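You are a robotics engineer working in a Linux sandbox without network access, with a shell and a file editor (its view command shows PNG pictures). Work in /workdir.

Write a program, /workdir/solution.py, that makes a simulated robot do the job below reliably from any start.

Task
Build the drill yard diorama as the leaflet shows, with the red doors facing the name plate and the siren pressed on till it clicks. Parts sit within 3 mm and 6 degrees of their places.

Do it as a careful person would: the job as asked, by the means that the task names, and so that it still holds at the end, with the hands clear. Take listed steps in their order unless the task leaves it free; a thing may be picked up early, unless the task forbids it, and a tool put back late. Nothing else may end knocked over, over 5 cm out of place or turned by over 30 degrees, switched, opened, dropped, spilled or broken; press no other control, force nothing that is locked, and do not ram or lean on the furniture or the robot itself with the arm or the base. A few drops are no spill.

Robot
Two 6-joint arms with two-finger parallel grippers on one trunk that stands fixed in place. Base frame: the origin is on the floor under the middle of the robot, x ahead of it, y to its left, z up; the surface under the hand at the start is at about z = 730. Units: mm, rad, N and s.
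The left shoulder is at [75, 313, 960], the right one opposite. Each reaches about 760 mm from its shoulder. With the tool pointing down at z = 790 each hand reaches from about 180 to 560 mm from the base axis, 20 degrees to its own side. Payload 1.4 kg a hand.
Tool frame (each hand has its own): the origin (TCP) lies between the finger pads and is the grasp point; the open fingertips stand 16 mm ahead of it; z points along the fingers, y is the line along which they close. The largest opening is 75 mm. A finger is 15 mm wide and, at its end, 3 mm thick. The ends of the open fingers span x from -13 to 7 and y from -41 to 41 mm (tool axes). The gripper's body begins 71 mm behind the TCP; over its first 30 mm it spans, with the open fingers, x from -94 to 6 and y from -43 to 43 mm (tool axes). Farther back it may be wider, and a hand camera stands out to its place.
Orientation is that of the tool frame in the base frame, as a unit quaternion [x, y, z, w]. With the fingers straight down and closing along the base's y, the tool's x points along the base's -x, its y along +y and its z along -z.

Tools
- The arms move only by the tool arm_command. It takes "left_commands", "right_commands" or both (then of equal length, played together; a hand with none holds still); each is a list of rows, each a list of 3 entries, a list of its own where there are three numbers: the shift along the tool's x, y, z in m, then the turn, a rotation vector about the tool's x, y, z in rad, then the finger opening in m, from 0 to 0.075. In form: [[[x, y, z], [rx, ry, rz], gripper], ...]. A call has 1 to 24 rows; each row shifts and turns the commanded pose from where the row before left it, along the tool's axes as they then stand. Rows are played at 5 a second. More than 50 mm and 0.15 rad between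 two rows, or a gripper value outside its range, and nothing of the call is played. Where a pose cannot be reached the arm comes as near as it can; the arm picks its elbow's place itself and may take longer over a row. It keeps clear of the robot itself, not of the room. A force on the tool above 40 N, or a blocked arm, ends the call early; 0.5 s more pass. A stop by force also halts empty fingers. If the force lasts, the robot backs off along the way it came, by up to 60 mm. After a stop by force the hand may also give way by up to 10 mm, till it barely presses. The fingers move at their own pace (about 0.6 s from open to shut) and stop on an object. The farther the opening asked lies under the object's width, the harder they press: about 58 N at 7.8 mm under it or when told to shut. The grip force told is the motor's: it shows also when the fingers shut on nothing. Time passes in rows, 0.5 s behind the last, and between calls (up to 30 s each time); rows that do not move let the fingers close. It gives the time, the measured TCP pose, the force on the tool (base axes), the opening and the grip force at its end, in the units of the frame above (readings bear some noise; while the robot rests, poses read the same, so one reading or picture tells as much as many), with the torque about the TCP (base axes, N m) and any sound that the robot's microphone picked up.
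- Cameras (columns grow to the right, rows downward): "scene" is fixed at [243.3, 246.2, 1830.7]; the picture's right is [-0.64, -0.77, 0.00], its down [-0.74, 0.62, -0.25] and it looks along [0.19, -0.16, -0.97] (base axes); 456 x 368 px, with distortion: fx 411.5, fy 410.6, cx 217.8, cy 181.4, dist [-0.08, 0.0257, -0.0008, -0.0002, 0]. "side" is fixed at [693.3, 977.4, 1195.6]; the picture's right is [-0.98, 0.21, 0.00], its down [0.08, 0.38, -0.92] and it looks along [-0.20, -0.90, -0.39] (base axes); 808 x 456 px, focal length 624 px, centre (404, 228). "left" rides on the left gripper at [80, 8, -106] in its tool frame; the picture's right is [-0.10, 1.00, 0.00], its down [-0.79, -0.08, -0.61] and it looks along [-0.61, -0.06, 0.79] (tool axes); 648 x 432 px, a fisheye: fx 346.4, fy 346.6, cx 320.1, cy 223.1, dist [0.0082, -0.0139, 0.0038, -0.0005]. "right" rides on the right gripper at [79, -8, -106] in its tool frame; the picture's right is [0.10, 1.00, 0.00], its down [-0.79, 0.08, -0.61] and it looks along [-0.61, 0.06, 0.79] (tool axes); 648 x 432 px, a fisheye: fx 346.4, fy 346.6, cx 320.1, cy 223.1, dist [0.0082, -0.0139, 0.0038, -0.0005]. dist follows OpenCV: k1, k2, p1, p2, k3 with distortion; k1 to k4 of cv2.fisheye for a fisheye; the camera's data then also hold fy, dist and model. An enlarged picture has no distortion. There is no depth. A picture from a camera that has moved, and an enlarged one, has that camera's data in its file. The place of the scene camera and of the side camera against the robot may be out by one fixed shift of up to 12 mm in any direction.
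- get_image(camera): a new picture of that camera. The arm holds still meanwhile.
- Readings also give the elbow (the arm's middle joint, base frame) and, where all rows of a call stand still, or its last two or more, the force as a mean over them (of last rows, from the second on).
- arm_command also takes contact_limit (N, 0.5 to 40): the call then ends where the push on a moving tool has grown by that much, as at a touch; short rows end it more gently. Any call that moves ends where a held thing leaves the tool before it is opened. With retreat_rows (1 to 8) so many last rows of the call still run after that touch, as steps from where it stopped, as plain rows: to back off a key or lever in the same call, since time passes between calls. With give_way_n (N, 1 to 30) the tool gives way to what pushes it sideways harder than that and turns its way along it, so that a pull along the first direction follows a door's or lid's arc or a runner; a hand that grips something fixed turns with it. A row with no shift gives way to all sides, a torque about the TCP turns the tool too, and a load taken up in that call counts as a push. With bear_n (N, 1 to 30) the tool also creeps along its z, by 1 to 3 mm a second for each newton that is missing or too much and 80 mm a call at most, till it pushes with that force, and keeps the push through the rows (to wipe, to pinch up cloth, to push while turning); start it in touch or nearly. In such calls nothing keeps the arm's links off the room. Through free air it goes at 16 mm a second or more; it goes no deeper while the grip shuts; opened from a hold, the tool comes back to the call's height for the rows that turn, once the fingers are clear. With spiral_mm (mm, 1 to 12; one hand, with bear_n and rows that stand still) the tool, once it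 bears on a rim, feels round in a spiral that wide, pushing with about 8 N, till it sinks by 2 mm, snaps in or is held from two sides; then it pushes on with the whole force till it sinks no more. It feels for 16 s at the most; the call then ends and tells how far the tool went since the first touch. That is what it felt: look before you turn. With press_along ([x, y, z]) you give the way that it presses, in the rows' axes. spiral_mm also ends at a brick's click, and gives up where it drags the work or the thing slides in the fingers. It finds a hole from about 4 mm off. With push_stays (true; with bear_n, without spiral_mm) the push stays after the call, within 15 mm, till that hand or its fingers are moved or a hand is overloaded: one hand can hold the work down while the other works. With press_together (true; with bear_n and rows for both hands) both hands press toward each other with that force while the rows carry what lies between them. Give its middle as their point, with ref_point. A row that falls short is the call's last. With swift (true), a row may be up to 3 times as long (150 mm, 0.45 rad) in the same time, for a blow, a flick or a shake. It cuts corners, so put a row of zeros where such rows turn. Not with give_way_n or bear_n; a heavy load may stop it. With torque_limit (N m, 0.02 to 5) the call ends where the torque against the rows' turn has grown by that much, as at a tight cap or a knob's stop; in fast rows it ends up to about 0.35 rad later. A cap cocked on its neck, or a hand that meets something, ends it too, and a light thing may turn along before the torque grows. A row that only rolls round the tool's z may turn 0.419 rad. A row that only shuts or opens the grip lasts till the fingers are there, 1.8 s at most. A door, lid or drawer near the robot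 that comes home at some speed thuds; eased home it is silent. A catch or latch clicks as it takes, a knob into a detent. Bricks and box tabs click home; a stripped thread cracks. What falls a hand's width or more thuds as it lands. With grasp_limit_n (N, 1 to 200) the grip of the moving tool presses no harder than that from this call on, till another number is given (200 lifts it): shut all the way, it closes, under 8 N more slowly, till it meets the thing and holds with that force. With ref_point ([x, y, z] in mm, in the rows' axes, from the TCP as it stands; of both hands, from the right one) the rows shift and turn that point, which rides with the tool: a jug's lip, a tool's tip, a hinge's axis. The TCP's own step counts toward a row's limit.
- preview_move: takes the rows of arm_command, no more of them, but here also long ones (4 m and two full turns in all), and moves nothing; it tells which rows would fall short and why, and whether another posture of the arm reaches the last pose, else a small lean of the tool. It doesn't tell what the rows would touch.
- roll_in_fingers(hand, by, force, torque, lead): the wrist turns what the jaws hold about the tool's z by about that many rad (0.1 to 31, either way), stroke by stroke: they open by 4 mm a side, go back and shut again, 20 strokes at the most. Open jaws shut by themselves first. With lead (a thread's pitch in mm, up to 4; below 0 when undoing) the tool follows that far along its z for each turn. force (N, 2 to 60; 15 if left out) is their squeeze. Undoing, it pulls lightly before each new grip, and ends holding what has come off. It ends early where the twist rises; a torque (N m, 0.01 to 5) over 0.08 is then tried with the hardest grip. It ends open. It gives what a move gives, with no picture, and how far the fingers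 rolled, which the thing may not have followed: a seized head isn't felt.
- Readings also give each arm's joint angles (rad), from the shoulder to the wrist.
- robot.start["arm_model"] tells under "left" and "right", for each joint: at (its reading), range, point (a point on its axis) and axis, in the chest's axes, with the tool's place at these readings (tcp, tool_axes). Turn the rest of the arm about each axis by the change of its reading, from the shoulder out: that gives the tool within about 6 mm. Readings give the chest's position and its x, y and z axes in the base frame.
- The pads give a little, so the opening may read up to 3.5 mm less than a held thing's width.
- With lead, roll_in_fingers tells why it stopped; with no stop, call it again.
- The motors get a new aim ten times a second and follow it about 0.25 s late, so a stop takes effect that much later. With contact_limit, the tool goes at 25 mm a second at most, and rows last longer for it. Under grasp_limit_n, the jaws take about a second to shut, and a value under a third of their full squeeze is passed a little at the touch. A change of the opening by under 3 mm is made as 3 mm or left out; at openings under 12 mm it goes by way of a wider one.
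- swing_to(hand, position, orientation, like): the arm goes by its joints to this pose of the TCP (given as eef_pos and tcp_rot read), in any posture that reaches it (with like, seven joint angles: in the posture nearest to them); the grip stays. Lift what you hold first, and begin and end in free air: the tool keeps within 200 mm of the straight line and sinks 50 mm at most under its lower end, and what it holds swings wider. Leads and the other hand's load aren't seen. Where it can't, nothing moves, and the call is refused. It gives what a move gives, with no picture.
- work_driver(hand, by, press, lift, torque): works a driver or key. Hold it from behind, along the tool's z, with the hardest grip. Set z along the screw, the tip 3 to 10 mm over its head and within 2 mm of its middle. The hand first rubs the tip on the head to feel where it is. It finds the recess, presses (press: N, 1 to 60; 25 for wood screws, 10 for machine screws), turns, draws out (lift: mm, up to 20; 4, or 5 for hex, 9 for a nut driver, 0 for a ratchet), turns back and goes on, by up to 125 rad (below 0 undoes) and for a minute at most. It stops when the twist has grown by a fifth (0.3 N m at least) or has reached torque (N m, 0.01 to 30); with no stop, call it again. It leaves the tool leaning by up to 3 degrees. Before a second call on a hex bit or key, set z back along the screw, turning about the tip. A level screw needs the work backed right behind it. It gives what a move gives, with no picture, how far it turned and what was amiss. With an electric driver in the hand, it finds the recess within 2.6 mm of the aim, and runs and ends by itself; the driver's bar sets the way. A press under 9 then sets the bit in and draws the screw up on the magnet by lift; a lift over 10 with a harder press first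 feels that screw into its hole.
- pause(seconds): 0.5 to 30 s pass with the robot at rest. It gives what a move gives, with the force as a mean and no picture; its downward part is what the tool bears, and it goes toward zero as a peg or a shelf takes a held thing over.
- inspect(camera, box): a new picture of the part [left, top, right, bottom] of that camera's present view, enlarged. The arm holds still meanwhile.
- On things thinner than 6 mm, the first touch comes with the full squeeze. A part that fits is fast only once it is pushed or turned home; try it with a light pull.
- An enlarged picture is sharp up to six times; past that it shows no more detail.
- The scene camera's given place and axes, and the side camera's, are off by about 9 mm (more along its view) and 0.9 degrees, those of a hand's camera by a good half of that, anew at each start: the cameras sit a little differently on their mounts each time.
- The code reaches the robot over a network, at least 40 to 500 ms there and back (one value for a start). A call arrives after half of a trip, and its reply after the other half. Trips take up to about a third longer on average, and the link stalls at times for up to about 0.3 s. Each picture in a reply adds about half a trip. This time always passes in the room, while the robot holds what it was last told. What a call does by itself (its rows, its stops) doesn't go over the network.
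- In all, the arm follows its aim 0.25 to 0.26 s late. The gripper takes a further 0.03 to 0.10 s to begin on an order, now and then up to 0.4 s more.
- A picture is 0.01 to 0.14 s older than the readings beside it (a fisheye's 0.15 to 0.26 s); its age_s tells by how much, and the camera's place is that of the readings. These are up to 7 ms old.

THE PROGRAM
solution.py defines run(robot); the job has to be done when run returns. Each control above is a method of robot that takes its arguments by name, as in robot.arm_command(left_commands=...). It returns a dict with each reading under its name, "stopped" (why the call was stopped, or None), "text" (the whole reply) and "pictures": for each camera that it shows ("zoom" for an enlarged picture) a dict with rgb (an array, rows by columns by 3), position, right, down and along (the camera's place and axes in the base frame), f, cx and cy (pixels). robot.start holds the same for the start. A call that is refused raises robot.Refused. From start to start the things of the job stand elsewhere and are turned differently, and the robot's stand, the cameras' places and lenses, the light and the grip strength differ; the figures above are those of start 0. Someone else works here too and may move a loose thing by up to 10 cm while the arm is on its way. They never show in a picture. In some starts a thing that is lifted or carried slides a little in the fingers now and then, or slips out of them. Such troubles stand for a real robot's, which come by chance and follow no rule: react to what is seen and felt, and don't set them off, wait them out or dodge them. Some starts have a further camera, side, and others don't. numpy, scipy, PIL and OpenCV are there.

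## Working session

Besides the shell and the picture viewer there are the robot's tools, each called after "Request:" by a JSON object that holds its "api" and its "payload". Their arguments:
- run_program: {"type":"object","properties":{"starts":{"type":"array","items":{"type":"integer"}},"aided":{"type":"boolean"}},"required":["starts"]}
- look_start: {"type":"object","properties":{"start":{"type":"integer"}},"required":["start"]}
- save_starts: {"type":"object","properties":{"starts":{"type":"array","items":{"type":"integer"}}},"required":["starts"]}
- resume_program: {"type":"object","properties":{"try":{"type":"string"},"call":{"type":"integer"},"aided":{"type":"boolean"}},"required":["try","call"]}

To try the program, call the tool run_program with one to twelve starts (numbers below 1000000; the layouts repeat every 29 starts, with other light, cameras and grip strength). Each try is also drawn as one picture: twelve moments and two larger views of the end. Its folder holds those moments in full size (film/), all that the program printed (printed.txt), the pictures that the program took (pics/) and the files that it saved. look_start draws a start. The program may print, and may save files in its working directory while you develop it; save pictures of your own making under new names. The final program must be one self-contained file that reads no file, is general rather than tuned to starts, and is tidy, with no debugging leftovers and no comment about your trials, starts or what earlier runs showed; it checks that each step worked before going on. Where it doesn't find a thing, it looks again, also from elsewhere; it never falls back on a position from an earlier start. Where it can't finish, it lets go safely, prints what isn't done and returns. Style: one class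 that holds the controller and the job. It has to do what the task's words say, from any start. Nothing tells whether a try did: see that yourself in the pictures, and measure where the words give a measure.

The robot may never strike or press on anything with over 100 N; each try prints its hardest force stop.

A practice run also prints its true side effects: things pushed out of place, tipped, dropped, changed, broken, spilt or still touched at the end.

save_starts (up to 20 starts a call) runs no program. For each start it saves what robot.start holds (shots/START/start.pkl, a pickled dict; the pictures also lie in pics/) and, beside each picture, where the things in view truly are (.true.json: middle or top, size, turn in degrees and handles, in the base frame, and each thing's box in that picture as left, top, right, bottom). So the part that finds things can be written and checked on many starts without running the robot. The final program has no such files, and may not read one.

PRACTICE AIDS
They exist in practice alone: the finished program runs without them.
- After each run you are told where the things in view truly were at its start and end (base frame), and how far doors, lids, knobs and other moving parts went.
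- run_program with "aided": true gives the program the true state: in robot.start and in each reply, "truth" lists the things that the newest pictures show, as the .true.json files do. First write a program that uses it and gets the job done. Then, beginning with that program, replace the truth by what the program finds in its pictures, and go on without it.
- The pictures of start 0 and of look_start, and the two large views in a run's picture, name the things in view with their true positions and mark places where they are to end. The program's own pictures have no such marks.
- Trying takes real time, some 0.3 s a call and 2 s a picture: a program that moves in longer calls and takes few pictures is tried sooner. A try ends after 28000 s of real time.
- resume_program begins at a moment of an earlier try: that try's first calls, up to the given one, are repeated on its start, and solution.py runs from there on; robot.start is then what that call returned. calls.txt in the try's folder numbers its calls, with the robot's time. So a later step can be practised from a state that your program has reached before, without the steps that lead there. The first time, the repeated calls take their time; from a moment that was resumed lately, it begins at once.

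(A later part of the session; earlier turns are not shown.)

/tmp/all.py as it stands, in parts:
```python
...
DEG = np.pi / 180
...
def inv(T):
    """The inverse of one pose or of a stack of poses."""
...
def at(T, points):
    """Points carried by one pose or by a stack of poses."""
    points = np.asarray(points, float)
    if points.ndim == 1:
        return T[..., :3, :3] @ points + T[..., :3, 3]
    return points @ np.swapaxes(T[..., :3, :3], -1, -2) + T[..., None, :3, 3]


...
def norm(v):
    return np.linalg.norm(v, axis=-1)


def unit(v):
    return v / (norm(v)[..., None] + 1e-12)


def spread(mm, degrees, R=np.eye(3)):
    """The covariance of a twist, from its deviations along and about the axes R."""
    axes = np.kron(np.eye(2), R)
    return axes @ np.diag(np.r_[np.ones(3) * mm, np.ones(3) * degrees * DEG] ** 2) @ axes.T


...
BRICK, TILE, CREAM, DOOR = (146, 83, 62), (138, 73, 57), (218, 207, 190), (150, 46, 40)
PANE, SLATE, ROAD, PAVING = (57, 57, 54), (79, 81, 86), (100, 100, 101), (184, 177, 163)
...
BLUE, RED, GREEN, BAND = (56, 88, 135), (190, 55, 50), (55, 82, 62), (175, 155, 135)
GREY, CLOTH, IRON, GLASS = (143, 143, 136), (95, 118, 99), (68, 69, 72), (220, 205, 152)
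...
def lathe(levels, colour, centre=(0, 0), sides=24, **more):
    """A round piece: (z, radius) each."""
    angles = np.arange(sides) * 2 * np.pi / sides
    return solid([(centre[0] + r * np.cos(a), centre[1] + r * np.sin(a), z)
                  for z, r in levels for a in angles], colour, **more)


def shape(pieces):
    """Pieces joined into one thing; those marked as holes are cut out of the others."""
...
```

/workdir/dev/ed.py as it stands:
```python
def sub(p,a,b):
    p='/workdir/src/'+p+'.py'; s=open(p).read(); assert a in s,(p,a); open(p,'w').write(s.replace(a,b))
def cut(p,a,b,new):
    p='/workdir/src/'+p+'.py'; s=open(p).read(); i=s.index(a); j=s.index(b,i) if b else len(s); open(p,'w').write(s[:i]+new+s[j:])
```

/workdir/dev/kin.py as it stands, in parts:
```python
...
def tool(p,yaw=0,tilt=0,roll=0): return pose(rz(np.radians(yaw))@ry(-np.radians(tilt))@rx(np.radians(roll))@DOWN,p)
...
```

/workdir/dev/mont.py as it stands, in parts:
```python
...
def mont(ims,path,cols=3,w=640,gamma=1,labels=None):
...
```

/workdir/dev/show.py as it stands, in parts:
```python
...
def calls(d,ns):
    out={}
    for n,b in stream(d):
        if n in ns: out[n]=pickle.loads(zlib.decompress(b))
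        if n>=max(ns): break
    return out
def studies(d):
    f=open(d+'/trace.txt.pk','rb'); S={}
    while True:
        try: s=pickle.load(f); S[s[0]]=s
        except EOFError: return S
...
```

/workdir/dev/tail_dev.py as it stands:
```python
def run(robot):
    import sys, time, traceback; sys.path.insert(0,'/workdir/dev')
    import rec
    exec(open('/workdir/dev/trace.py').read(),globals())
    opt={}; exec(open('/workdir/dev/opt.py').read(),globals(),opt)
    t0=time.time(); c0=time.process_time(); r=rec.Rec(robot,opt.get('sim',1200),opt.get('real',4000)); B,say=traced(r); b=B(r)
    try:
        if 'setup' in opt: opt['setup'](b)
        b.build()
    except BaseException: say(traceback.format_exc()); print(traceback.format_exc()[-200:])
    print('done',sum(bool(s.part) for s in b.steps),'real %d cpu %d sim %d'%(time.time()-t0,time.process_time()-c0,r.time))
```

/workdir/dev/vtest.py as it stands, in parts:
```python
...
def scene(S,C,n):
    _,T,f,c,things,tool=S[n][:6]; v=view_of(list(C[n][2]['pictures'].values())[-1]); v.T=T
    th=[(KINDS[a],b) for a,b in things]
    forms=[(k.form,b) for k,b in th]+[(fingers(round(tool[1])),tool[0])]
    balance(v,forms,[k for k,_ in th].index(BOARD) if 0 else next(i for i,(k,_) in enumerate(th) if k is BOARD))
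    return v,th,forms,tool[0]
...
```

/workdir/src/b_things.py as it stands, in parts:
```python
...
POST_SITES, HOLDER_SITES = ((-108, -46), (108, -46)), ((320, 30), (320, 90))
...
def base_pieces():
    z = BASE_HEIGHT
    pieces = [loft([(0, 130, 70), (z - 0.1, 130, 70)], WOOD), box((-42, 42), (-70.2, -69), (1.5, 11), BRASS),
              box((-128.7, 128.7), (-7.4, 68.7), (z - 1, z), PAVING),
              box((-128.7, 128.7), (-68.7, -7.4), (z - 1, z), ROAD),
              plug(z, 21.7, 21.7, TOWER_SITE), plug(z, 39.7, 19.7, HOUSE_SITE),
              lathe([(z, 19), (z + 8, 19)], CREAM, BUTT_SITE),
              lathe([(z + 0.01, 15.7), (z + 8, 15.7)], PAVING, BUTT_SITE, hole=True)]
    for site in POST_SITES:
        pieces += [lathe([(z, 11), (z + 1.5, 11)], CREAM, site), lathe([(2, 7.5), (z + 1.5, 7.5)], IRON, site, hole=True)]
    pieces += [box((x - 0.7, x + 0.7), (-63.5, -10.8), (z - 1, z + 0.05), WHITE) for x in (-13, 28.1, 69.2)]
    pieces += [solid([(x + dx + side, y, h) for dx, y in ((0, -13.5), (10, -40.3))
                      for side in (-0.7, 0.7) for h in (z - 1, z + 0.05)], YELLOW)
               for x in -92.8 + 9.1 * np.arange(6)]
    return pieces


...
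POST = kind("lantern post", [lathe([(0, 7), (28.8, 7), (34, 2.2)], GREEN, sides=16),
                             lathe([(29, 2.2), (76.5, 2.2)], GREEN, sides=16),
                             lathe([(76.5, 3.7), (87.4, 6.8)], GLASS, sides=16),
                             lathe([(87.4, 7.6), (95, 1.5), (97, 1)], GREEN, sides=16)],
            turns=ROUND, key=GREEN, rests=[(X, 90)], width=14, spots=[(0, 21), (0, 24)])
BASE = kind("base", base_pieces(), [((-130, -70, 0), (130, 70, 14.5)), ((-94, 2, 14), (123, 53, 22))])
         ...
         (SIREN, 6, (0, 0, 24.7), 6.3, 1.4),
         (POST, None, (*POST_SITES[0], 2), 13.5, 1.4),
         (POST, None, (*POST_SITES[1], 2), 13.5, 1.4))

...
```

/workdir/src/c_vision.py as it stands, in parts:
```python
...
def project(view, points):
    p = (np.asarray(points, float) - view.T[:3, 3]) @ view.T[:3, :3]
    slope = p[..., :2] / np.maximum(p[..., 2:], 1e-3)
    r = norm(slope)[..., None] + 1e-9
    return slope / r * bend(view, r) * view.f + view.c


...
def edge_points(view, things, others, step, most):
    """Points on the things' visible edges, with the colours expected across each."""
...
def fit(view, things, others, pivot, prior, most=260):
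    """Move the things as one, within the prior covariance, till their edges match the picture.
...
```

```bash
cd /workdir; sed -n '12,100p' runs/012_start11/trace.txt | cut -c1-170
```

```text
 26    47  pick lantern post lantern post
 26    47   plan_pick lantern post lantern post
 26    47     -> right at [ 440.2 -319.2  734.3] pinch [-0. -0. 24.] tilt 14 
 28    51   see right board 0.64/244 7.5mm 0.8d; lanter 0.58/99 2.5mm 2.5d; NO siren 0.24/17 0.1mm 0.2d; lanter 0.54/117 2.3mm 1.4d
 30    53   see right lanter 0.36/232 1.7mm 0.1d
 30    53     miss [-1.9 -3.6  1.6] [-0.5 -0.2 -0.6] 3.5 step [  0   0   0   8 -19 -13]
 31    55     miss [ 2.2  0.6 -1.1] [ 0.8 -0.5  0.1] 2.0 step [  0   0   0 -10   3   0]
 32    57     miss [-2.  -0.6 -1.2] [0.6 0.5 0.1] 1.9 step [0 0 0 9 0 0]
 34    60   grip 0 -> 12.4
 36    61   see right 
 37    61   see right lanter 0.41/240 2.2mm 1.3d
 37    61  put right lantern post
 37    61   plan_put right lantern post
 37    61     -> base [366.4 106.5 734.8] tilt 14
 39    66   see right base 0.59/224 3.4mm 0.8d; NO ground 0.58/14 0.1mm 0.0d
 40    66   see right base 0.52/252 0.9mm 0.1d; lanter 0.44/239 3.8mm 2.4d; NO ground 0.63/21 0.1mm 0.0d
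 40    66   aim right 
 42    68    see right base 0.57/212 2.9mm 0.4d; NO ground 0.72/19 0.1mm 0.0d
 43    68    see right base 0.52/253 0.1mm 0.1d; lanter 0.45/238 0.7mm 0.4d; NO ground 0.71/19 0.2mm 0.0d
 43    68      miss [-3.8 -2.5 -4.8] [-0.5  0.1  0. ] 6.7 step [ 0  7  0  9 12  0]
 45    70    see right base 0.57/219 2.4mm 0.3d; NO ground 0.19/17 0.1mm 0.0d
 46    70    see right base 0.52/252 0.5mm 0.1d; lanter 0.43/238 0.2mm 0.5d; NO ground 0.46/19 0.1mm 0.0d
 46    70      miss [-0.9  1.4  1.4] [ 0.3 -0.9 -0. ] 3.2 step [ 0 -5  0  0  7  0]
 48    72    see right base 0.56/217 2.4mm 0.4d; NO ground 0.67/21 0.1mm 0.0d
 49    72    see right base 0.53/254 0.2mm 0.0d; lanter 0.44/239 0.1mm 0.4d; NO ground 0.72/23 0.1mm 0.0d
 49    72      miss [-1.  -1.3 -2.2] [ 0.1 -1.1 -0. ] 2.1 step [  0   4   0   0   0 -14]
 51    74    see right base 0.56/215 0.6mm 0.1d; NO ground 0.68/16 0.1mm 0.0d
 52    74    see right base 0.54/253 0.1mm 0.0d; lanter 0.42/239 0.2mm 0.4d; NO ground 0.71/18 0.1mm 0.0d
 52    74      miss [-1.  -1.6  1.1] [ 0.1 -1.2 -0. ] 5.2 step [ 0  0  0  8  0 -6]
 54    76    see right base 0.56/218 0.9mm 0.1d; NO ground 0.68/21 0.1mm 0.0d
 55    76    see right base 0.53/252 0.2mm 0.0d; lanter 0.41/239 0.6mm 0.5d; NO ground 0.71/22 0.2mm 0.0d
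 55    76      miss [-0.7  0.7 -2.3] [ 0.8 -1.2 -0. ] 3.9 step [ 0  3  0 -5  5 -5]
 57    79    see right base 0.57/217 0.3mm 0.1d; NO ground 0.63/16 0.1mm 0.0d
 58    79    see right base 0.54/254 0.1mm 0.0d; lanter 0.43/239 0.5mm 0.7d; NO ground 0.72/16 0.1mm 0.0d
 58    79      miss [-1.3 -1.6  1.2] [ 0.4 -1.6 -0. ] 5.6 step [ 0 -3  0  8  0 -9]
 60    81    see right base 0.57/216 1.2mm 0.1d; NO ground 0.55/18 0.1mm 0.0d
 61    81    see right base 0.55/253 0.2mm 0.0d; lanter 0.42/239 0.1mm 0.3d; NO ground 0.65/20 0.2mm 0.0d
 61    81      miss [0.5 1.9 0.7] [ 1.1 -2.  -0. ] 3.9 step [ 0  0  0 -7  0 -9]
 61    81   lower right 
 63    83    see right base 0.57/224 0.6mm 0.2d; NO window 0.74/46 0.2mm 0.0d
 64    83    see right base 0.56/254 0.1mm 0.0d; lanter 0.43/238 1.2mm 0.8d
 64    83      misfit [ 1.4 -0.5  5.9] 2.8d
 64    83      miss [-1.4  0.5 -8.4] [ 2.1 -1.8 -0. ] 10.9 step [  0   0  31 -39   7 -24]
 65    86      F [-0.9  1.2  5.8] [364.5 107.5 776.1]
 66    86    see right base 0.57/224 1.3mm 0.2d; NO window 0.74/47 0.3mm 0.0d
 67    86    see right base 0.56/254 0.1mm 0.0d; lanter 0.43/237 0.3mm 0.4d
 67    86      misfit [ 1.4 -0.4  4.8] 2.1d
 67    86      miss [-1.4  0.4 -7.3] [ 1.6 -1.4 -0. ] 9.5 step [  0   0  26 -32   7 -19]
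 68    88      F [-0.7  2.1  6. ] [364.3 106.7 776.5]
 69    88    see right base 0.56/223 0.8mm 0.1d; NO window 0.75/51 0.3mm 0.0d
 70    88    see right base 0.56/253 0.1mm 0.0d; lanter 0.41/238 0.1mm 0.7d
 70    88      misfit [ 1.5 -0.4  4.9] 1.6d
 70    88   aim right 
 72    90    see right base 0.56/223 2.2mm 0.3d; NO window 0.76/54 0.0mm 0.0d
 73    90    see right base 0.56/254 0.1mm 0.0d; lanter 0.42/238 0.1mm 0.7d
 73    90      miss [-0.7  2.1 12.8] [ 0.7 -0.5 -0. ] 11.4 step [  0 -28   0  17   8   0]
 75    92    see right base 0.56/224 1.2mm 0.2d; NO window 0.78/99 0.3mm 0.1d
 76    92    see right base 0.55/254 0.1mm 0.0d; lanter 0.43/239 1.4mm 1.0d
 76    92      miss [0.7 1.  5.4] [ 0.1 -1.8 -0. ] 3.9 step [  0 -11   0   4   0   0]
 78    94    see right base 0.58/223 0.6mm 0.1d; NO ground 0.66/22 0.1mm 0.0d
 79    94    see right base 0.53/252 0.2mm 0.0d; lanter 0.43/239 1.1mm 0.8d; NO ground 0.73/24 0.2mm 0.0d
 79    94      miss [-0.3  2.3 -6.9] [ 0.9 -1.2 -0. ] 11.5 step [  0  12   0 -18   7  -5]
 81    96    see right base 0.54/224 1.8mm 0.3d; NO ground 0.55/14 0.1mm 0.0d
 82    96    see right base 0.51/252 0.2mm 0.0d; lanter 0.44/239 1.2mm 1.0d; NO ground 0.72/14 0.1mm 0.0d
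 82    96      miss [ 0.6 -1.9  1. ] [-0.  -1.9 -0. ] 5.2 step [ 0  0  0  5 -8 -7]
 84    98    see right base 0.57/224 1.6mm 0.3d; NO ground 0.62/13 0.1mm 0.0d
 85    98    see right base 0.53/254 0.2mm 0.0d; lanter 0.42/238 0.3mm 0.3d; NO ground 0.72/14 0.1mm 0.0d
 85    98      miss [-0.5 -0.1 -0.2] [ 0.7 -1.8 -0. ] 1.7 step [ 0  0  0  0  0 -6]
 85    98   lower right 
 87   101    see right base 0.55/222 1.7mm 0.3d
 88   101    see right base 0.53/252 0.1mm 0.0d; lanter 0.44/238 0.4mm 0.9d
 88   101      misfit [ 4.3  4.2 17. ] 1.0d
 88   101   aim right 
 90   103    see right base 0.56/221 3.2mm 0.5d
 91   103    see right base 0.55/254 0.1mm 0.0d; lanter 0.45/238 0.0mm 0.6d
 91   103      miss [-1.8  2.5  0.9] [ 0.5  0.1 -0. ] 6.3 step [ 0 -5  0  0 15  8]
 93   105    see right base 0.56/224 1.6mm 0.3d; NO ground 0.64/13 0.0mm 0.0d
 94   105    see right base 0.52/253 0.3mm 0.0d; lanter 0.43/238 0.0mm 0.1d; NO ground 0.72/14 0.1mm 0.0d
 94   105      miss [-1.  -2.5 -2.5] [-0.7 -0.8 -0. ] 3.8 step [0 5 0 6 0 0]
 96   107    see right base 0.56/224 0.8mm 0.1d
 97   107    see right base 0.53/250 0.1mm 0.0d; lanter 0.43/238 0.8mm 0.5d
 97   107      miss [0.  0.7 1.6] [ 0.4 -0.8 -0. ] 1.2 step [ 0 -4  0  0  0 -3]
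 97   107   lower right 
 99   110    see right base 0.57/224 0.4mm 0.1d; NO window 0.76/53 0.1mm 0.0d
100   110    see right base 0.55/254 0.1mm 0.0d; lanter 0.43/237 0.2mm 0.8d
100   110      misfit [0.8 0.1 7.4] 1.6d
100   110      miss [-0.8 -0.1 -9.9] [ 1.1 -1.1 -0. ] 12.5 step [  0   0  38 -44   3 -13]
102   112    see right base 0.55/223 1.3mm 0.3d; NO window 0.74/52 0.2mm 0.0d
103   112    see right base 0.54/254 0.1mm 0.0d; lanter 0.42/237 0.3mm 0.5d
```

```bash
cd /workdir; for s in 11 14 26 5 2; do echo "== $s"; grep "misfit\|lower" runs/012_start$s/trace.txt | awk '{ if ($3=="lower") printf "\n%s:", $1; else {$1=$2=$3=""; printf "%s", $0} }' | head -16; echo; done
```

```text
== 11

61:   [ 1.4 -0.5 5.9] 2.8d   [ 1.4 -0.4 4.8] 2.1d   [ 1.5 -0.4 4.9] 1.6d
85:   [ 4.3 4.2 17. ] 1.0d
97:   [0.8 0.1 7.4] 1.6d   [0.3 0.8 4.9] 1.5d   [0.4 1.1 5.1] 1.4d
118:   [ 0.4 0.1 15.8] 1.8d   [2.4 0.7 5.4] 1.0d
136:   [ 3.9 3.6 17.3] 0.4d
148:   [ 2.9 4.2 17.3] 0.5d
176:   [ 2.6 4.5 17.5] 1.8d
188:   [ 1.8 2.8 17.4] 1.2d
203:   [1.6 0. 8.2] 2.1d   [2. 0.4 5.4] 1.7d
230:   [-0.7 0.5 11. ] 3.1d   [ 1.4 -0.1 5.5] 3.0d   [1.6 0.1 5.3] 1.3d
248:   [ 0.6 1.8 17.6] 1.2d
272:   [ 2.6 3.5 17.6] 1.8d
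292:   [ 2.7 2.6 16.8] 0.5d
301:   [ 0.9 1.6 16.7] 1.0d
310:   [ 1.1 1.5 16.7] 0.7d
== 14

41:   [1.7 1.9 0.7] 1.4d
79:   [ 2.1 -1. 16.6] 0.6d
88:   [ 2.1 -0.5 16.6] 0.4d
100:   [ 2.3 0. 16.7] 0.7d
112:   [ 3.1 0.4 16.8] 0.7d
130:   [ 2.1 0.5 16.9] 1.7d
145:   [ 2.6 -0.4 17. ] 1.9d
161:   [ 2.8 -1. 16.8] 0.7d
176:   [ 3.2 -0.9 16.7] 0.4d
185:   [ 2.9 -0.6 16.8] 0.9d
191:   [ 3.3 -0.1 16.9] 0.8d
206:   [ 2.3 0.2 17. ] 1.1d
215:   [ 1.9 -0.7 17. ] 1.6d
225:   [ 2.2 -0.4 17. ] 0.3d
237:   [ 3.1 0.5 16.9] 0.6d

== 26

45:   [-1.6 2.6 0.8] 1.1d
74:   [ 1.6 -1.4 16.4] 1.0d
86:   [ 2.1 -0.8 16.5] 0.7d
98:   [ 2.5 -0.4 16.5] 0.4d
107:   [ 2.3 -0.8 16.5] 0.7d
116:   [ 2.2 -0.8 16.6] 0.6d
128:   [ 0.3 0.3 11.9] 1.3d   [1.7 0.9 4.3] 0.7d
148:   [ 0.2 1.4 10.3] 1.0d   [0.3 0.9 4.6] 1.1d   [0.2 0.7 4.6] 1.2d
160:   [ 2.5 -0.4 16.7] 0.5d
169:   [ 0.2 1.2 11. ] 1.3d   [0.3 1.1 4.7] 1.0d   [0.3 1. 4.7] 0.8d
181:   [ 0.8 -0. 15.6] 0.9d   [0.2 0.8 4.8] 1.1d   [ 0.1 -0.1 4.8] 0.8d
193:   [ 0.4 0.3 15. ] 0.9d   [0.6 0.3 4.9] 0.9d   [ 0.5 -0.2 4.8] 0.9d
205:   [ 0.2 0.8 12.2] 0.9d   [0.4 1.3 4.7] 0.9d   [0.5 0.8 4.6] 0.4d
227:   [ 0.8 -0.2 15.6] 0.5d   [-0. -0.2 4.9] 0.8d   [0.1 0.2 4.8] 0.8d
245:   [ 1.2 -0.5 16.3] 1.0d   [0.2 0.4 4.9] 1.5d   [0.3 0. 4.9] 0.9d

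== 5

58:   [-0. -0.3 12.3] 1.0d   [0.1 0.5 5.5] 0.9d   [-0.5 1. 4.2] 0.9d
88:   [ 0.6 1.2 15.9] 0.4d   [0.5 0.3 5.2] 0.5d   [0.1 1. 4.2] 0.2d
100:   [-0.3 0.5 15.3] 0.4d   [ 0.7 0.8 13.3] 0.5d   [0.6 0.5 4.3] 0.8d
121:   [-0.1 0.5 10.6] 0.8d   [0.6 0.8 5.1] 0.9d   [0.4 1.2 4.2] 0.7d
136:   [-0.6 -0.2 16.3] 0.8d   [0.4 1.1 4.2] 0.7d   [0.1 1.3 4.2] 0.5d
160:   [-0.8 0.2 15.8] 1.5d   [ 0.3 1.7 15.6] 1.7d
191:   [-0. 1.1 15.7] 1.0d   [0.2 0.9 4.4] 1.2d   [0.1 1.2 4.4] 0.6d
206:   [ 0. 0.7 13.1] 0.9d   [0.2 1.1 6.1] 0.5d   [-0. 1.2 4.3] 0.7d
236:   [ 0.8 0.1 10.8] 1.4d   [0.2 1.2 4.3] 0.7d   [0. 1.3 4.4] 0.5d
== 2

56:   [ 1.8 2.9 15.8] 1.4d
80:   [ 1.6 3.1 15.9] 1.2d
92:   [-0.4 0.1 8.8] 2.5d   [-0.3 0.1 4.3] 3.1d   [-0.4 -0.1 4.3] 3.3d
122:   [ 1.3 1.8 16.8] 1.1d
128:   [ 0.3 2.1 16.8] 0.1d
152:   [ 5. 9. 16.9] 0.6d
```

```bash
cd /workdir; python3 dev/show.py 012_start11 30 39 40 69 70 88 cols=3
```

```text
(no output)
```

View /tmp/s.png

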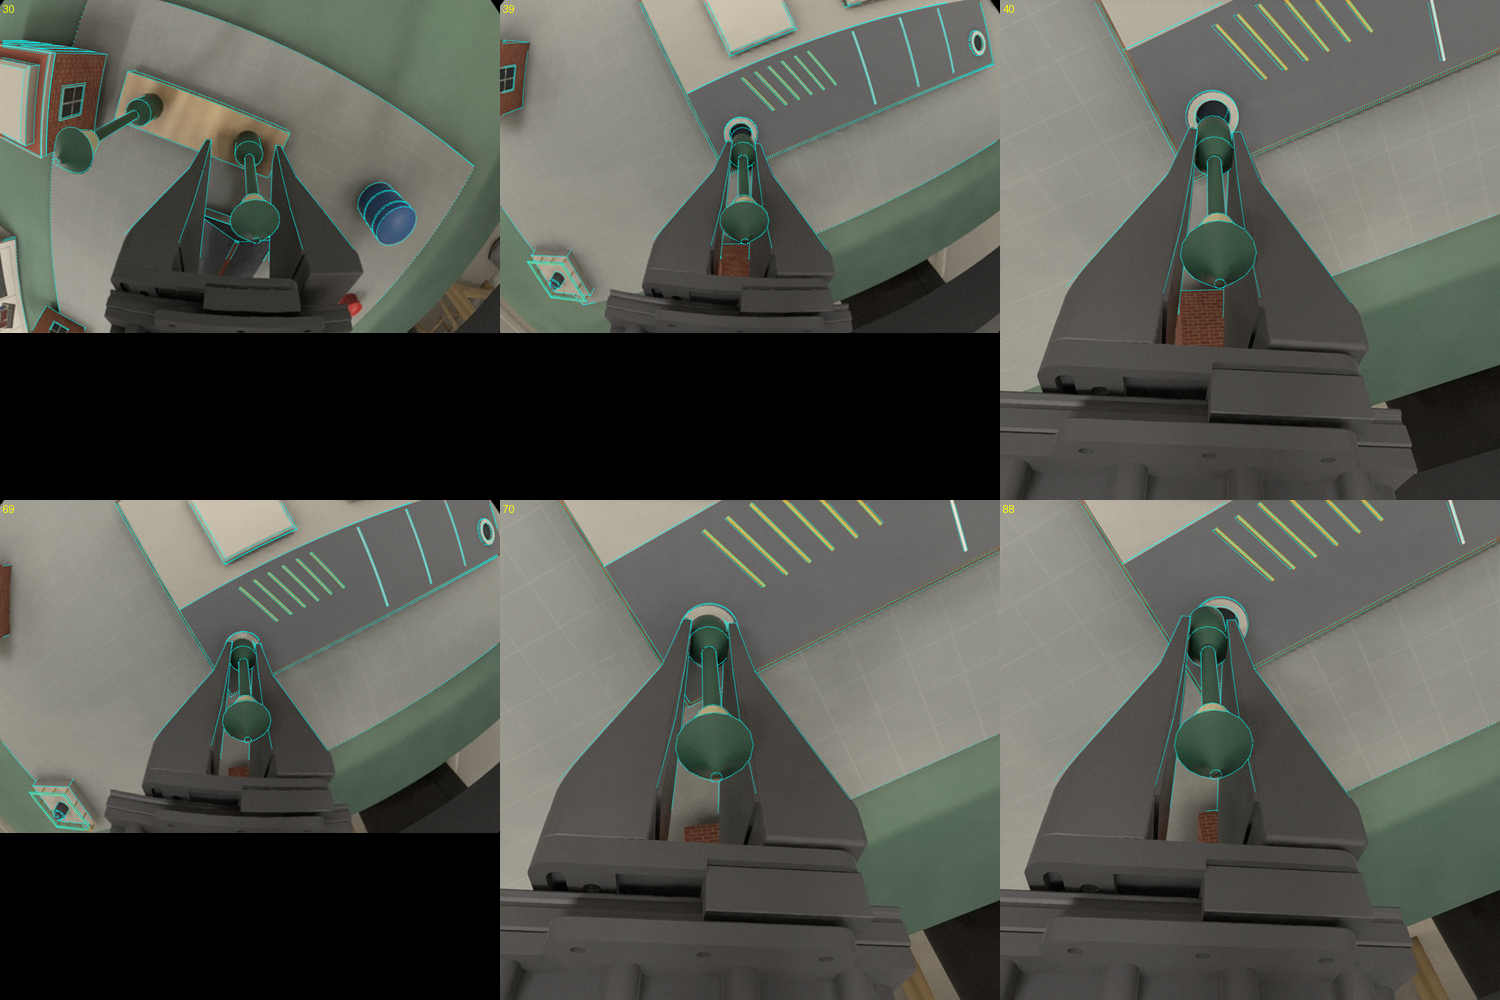

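```bash
cd /workdir; cat > /tmp/a.py <<'E'
import sys; sys.path.insert(0,'/workdir/dev')
from vtest import *
ims=[]
def crop(v,P,h,things,others):
    u=project(v,P); k=500/(2*h*v.f[0]/norm(P-v.T[:3,3])); M=np.array([[k,0,250-k*u[0]],[0,k,250-k*u[1]]])
    im=cv2.warpAffine((255*(v.rgb/255.)**.65).astype('u1'),M,(500,500),flags=cv2.INTER_CUBIC)
    e=edge_points(v,things,others,2,3000)
    for p in project(v,e.points)*k+M[:,2]: cv2.circle(im,(int(p[0]*16),int(p[1]*16)),14,(0,255,255),-1,cv2.LINE_AA,4)
    return im
for d,n in (('11',40),('26',None),('5',None),('14',None)):
    d='/workdir/runs/012_start'+d; S=studies(d)
    if n is None:
        n=[k for k in sorted(S) if S[k][2][0]>400 and S[k][5] and S[k][5][1]<14 and min(norm(at(dict(S[k][4])['base'],(-108,-46,35))-T[:3,3]) for a,T in S[k][4] if 'post' in a)<15][0]
    C=calls(d,[n]); v,th,forms,tool=scene(S,C,n); B=dict(S[n][4])['base']
    ims.append(crop(v,at(B,(-108,-46,22)),22,forms,[]))
for d in ('11','26'):
    d='/workdir/runs/012_start'+d; S=studies(d); n=[k for k in sorted(S) if k>27][0]
    C=calls(d,[n]); v,th,forms,tool=scene(S,C,n); P=sorted([T for k,T in th if k is POST],key=lambda T:norm(T[:3,3]-tool[:3,3]))[1]
    ims.append(crop(v,at(P,(0,0,55)),50,forms,[]))
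mont(ims,'/tmp/s.png',cols=3,w=500)
E
python3 /tmp/a.py
```

```text
(no output)
```

View /tmp/s.png

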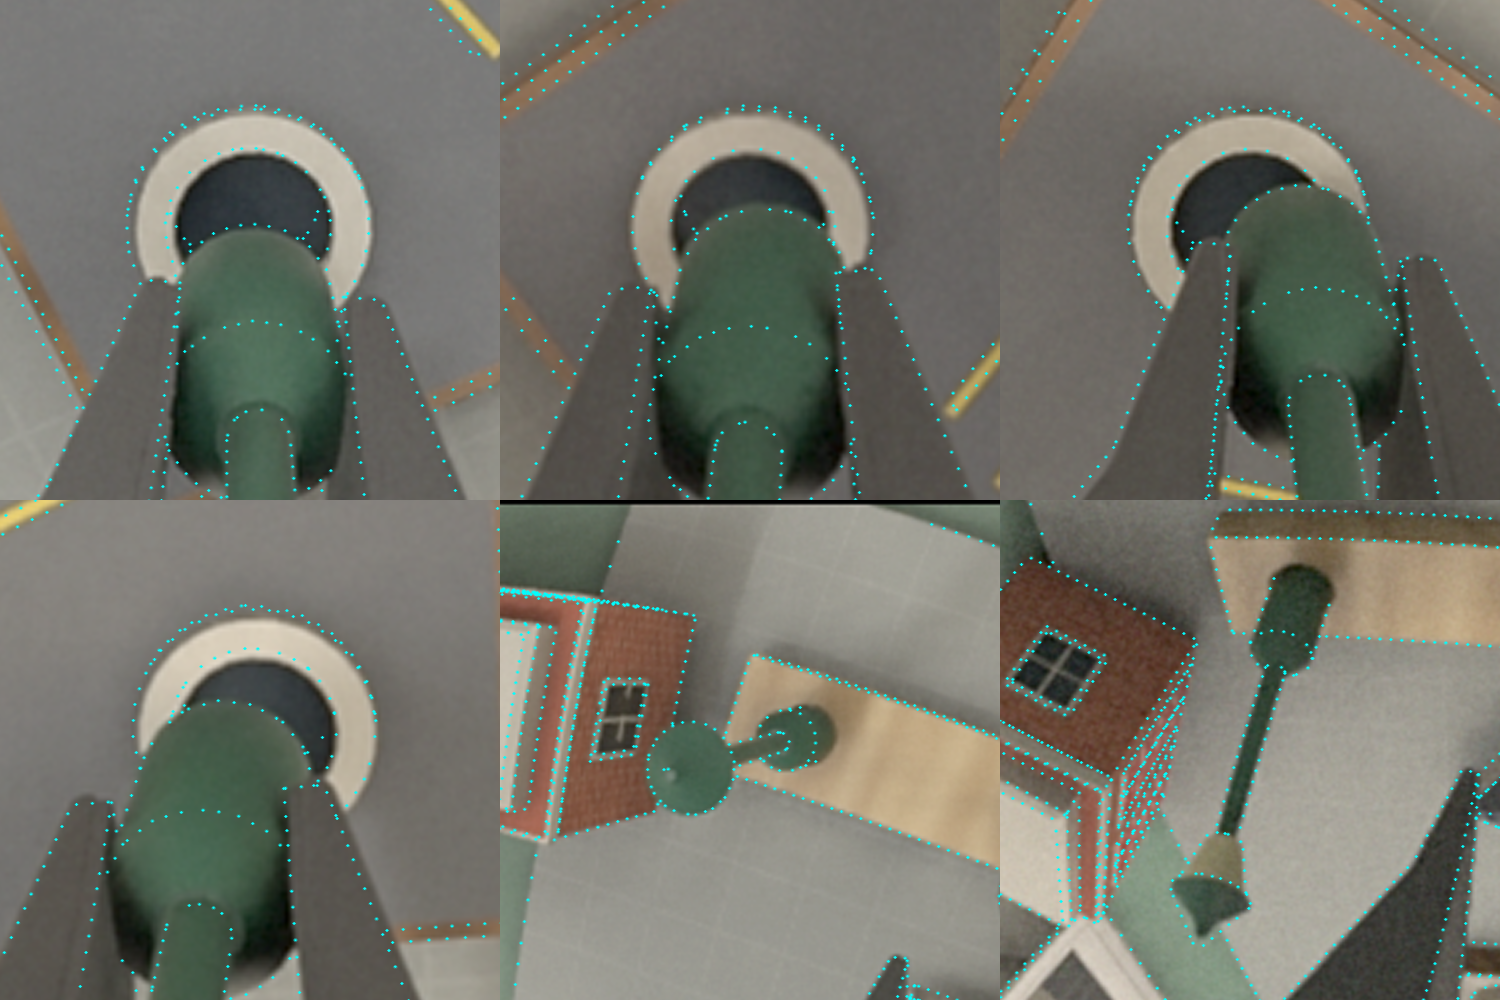

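```bash
cd /workdir; python3 - <<'E'
import sys; sys.path.insert(0,'dev')
from ed import *
sub('b_things','[lathe([(z, 11), (z + 1.5, 11)], CREAM, site), lathe([(2, 7.5), (z + 1.5, 7.5)], IRON, site, hole=True)]','[lathe([(z, 10.9), (z + 3, 10.9)], CREAM, site), lathe([(5, 7.4), (z + 3, 7.4)], PANE, site, hole=True)]')
sub('b_things','(*POST_SITES[0], 2), 13.5','(*POST_SITES[0], 5), 12')
sub('b_things','(*POST_SITES[1], 2), 13.5','(*POST_SITES[1], 5), 12')
E
cat > /tmp/a.py <<'E'
import sys,re; sys.path.insert(0,'/workdir/dev')
from vtest import *
data=[]
for s in (11,26,5,14,2):
    d='/workdir/runs/012_start%d'%s; S=studies(d); got={5:[],17:[]}
    for l in open(d+'/trace.txt'):
        if 'misfit' in l:
            z=float(re.findall(r'-?[\d.]+',l.split('[')[1])[2]); n=int(l.split()[0])
            if 4<z<5.3: got[5].append(n)
            if 16.3<z<18: got[17].append(n)
    ns={n:z for z in got for n in got[z][:6:2]}; C=calls(d,list(ns))
    for n,z in ns.items():
        v,th,forms,tool=scene(S,C,n); B=dict(S[n][4])['base']; ib=next(i for i,(k,_) in enumerate(th) if k is BASE)
        ip=min((i for i,(k,_) in enumerate(th) if k is POST),key=lambda i:norm(th[i][1][:3,3]-tool[:3,3]))
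        r=fit(v,[forms[ib]],forms[:ib]+forms[ib+1:],at(B,(-108,-46,14)),spread(1,.1)); B=r.motion@B; forms[ib]=(BASE.form,B)
        data.append((s,z,v,B,th[ip][1],forms[:ip]+forms[ip+1:]))
pickle.dump([(s,z,v,B,T,None) for s,z,v,B,T,o in data],open('/tmp/pd.pk','wb'))
def post(dz=0,r=7.6,zs=0,rs=2.2,rb=7):
    return shape([lathe([(0, rb), (28.8+zs, rb), (34+zs, rs)], GREEN, sides=16),lathe([(29, rs), (76.5+dz, rs)], GREEN, sides=16),
       lathe([(76.5+dz, 3.7), (87.4+dz, r-.8)], GLASS, sides=16),lathe([(87.4+dz, r), (95+dz*.5, 1.5), (97, 1)], GREEN, sides=16)])
for kw in ({},dict(dz=1.5),dict(r=7.75),dict(dz=1.5,zs=1.2),dict(dz=1.5,zs=1.2,rs=2.3),dict(dz=2.6,zs=1.2,r=7.5)):
    f=post(**kw); out=[]
    for s,z,v,B,T,oth in data:
        r=fit(v,[(f,T)],oth,T[:3,3],spread(2,2)); U=inv(B)@r.motion@T; cam=at(inv(B),v.T[:3,3])-(-108,-46,0); u=unit(cam[:2])
        e=U[:2,3]-(-108,-46); out.append((z,U[2,3]-z,e@u,e@(-u[1],u[0]),U[:2,2]@u/DEG,r.match))
    out=np.array(out); print(kw,'bottom',out[out[:,0]==5].mean(0)[1:],out[out[:,0]==5].std(0)[1:4],'rim',out[out[:,0]==17].mean(0)[[1,5]])
E
python3 /tmp/a.py
```

```text
{} bottom [ 1.86  0.4  -0.2  -0.19  0.43] [0.42 1.07 0.5 ] rim [1.94 0.46]
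{'dz': 1.5} bottom [ 0.74  0.58 -0.2  -0.26  0.46] [0.44 0.59 0.45] rim [0.81 0.48]
{'r': 7.75} bottom [ 1.04  1.05 -0.24 -1.01  0.45] [0.38 0.59 0.44] rim [1.14 0.47]
{'dz': 1.5, 'zs': 1.2} bottom [ 0.59  0.58 -0.21 -0.2   0.46] [0.45 0.81 0.42] rim [0.66 0.47]
{'dz': 1.5, 'zs': 1.2, 'rs': 2.3} bottom [ 0.53  0.58 -0.2  -0.56  0.45] [0.5  0.94 0.52] rim [0.54 0.47]
{'dz': 2.6, 'zs': 1.2, 'r': 7.5} bottom [ 0.4   0.69 -0.21 -0.    0.46] [0.37 0.56 0.43] rim [0.36 0.48]
```

```bash
cd /workdir; ls; wc -l src/*.py dev/*.py; cat build.sh; cat dev/opt.py; cat dev/tail_dev.py
```

```text
__pycache__
build.sh
dev
pics
runs
shots
solution.py
src
start0
    95 src/a_geom.py
    54 src/b_shapes.py
   171 src/b_things.py
   309 src/c_vision.py
   143 src/d_arm.py
   116 src/e_belief.py
   160 src/f_motion.py
   309 src/g_look.py
    85 src/h_plan.py
   146 src/i_hands.py
    72 src/j_job.py
     4 dev/ed.py
    50 dev/fing.py
    68 dev/geo.py
    22 dev/jresp.py
    81 dev/kin.py
    32 dev/lib.py
    11 dev/mont.py
     5 dev/opt.py
    32 dev/ov.py
    16 dev/ovtest.py
    51 dev/par.py
    38 dev/plantest.py
    10 dev/plot.py
    20 dev/rec.py
    15 dev/replay.py
    36 dev/show.py
    16 dev/t1.py
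    15 dev/t2.py
    14 dev/t3.py
    27 dev/t4.py
    16 dev/t5.py
     9 dev/t6.py
    35 dev/t7.py
    22 dev/t8.py
    11 dev/t9.py
    14 dev/tail_collect.py
    13 dev/tail_dev.py
    83 dev/trace.py
    10 dev/tru.py
    23 dev/vtest.py
  2459 total
#!/bin/bash
cd /workdir; cat src/[a-y]_*.py ${1:-src/z_run.py} > solution.py; python3 -m py_compile solution.py; wc -l solution.py
sim=420; real=1700
def setup(b):
    # posts, then the siren onto the deck where it stands
    s=b.steps; s[6].part=b.parts[6]; s[6].below=None
    b.steps=[s[6],s[8],s[9],s[7],s[0]]


def run(robot):
    import sys, time, traceback; sys.path.insert(0,'/workdir/dev')
    import rec
    exec(open('/workdir/dev/trace.py').read(),globals())
    opt={}; exec(open('/workdir/dev/opt.py').read(),globals(),opt)
    t0=time.time(); c0=time.process_time(); r=rec.Rec(robot,opt.get('sim',1200),opt.get('real',4000)); B,say=traced(r); b=B(r)
    try:
        if 'setup' in opt: opt['setup'](b)
        b.build()
    except BaseException: say(traceback.format_exc()); print(traceback.format_exc()[-200:])
    print('done',sum(bool(s.part) for s in b.steps),'real %d cpu %d sim %d'%(time.time()-t0,time.process_time()-c0,r.time))
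```

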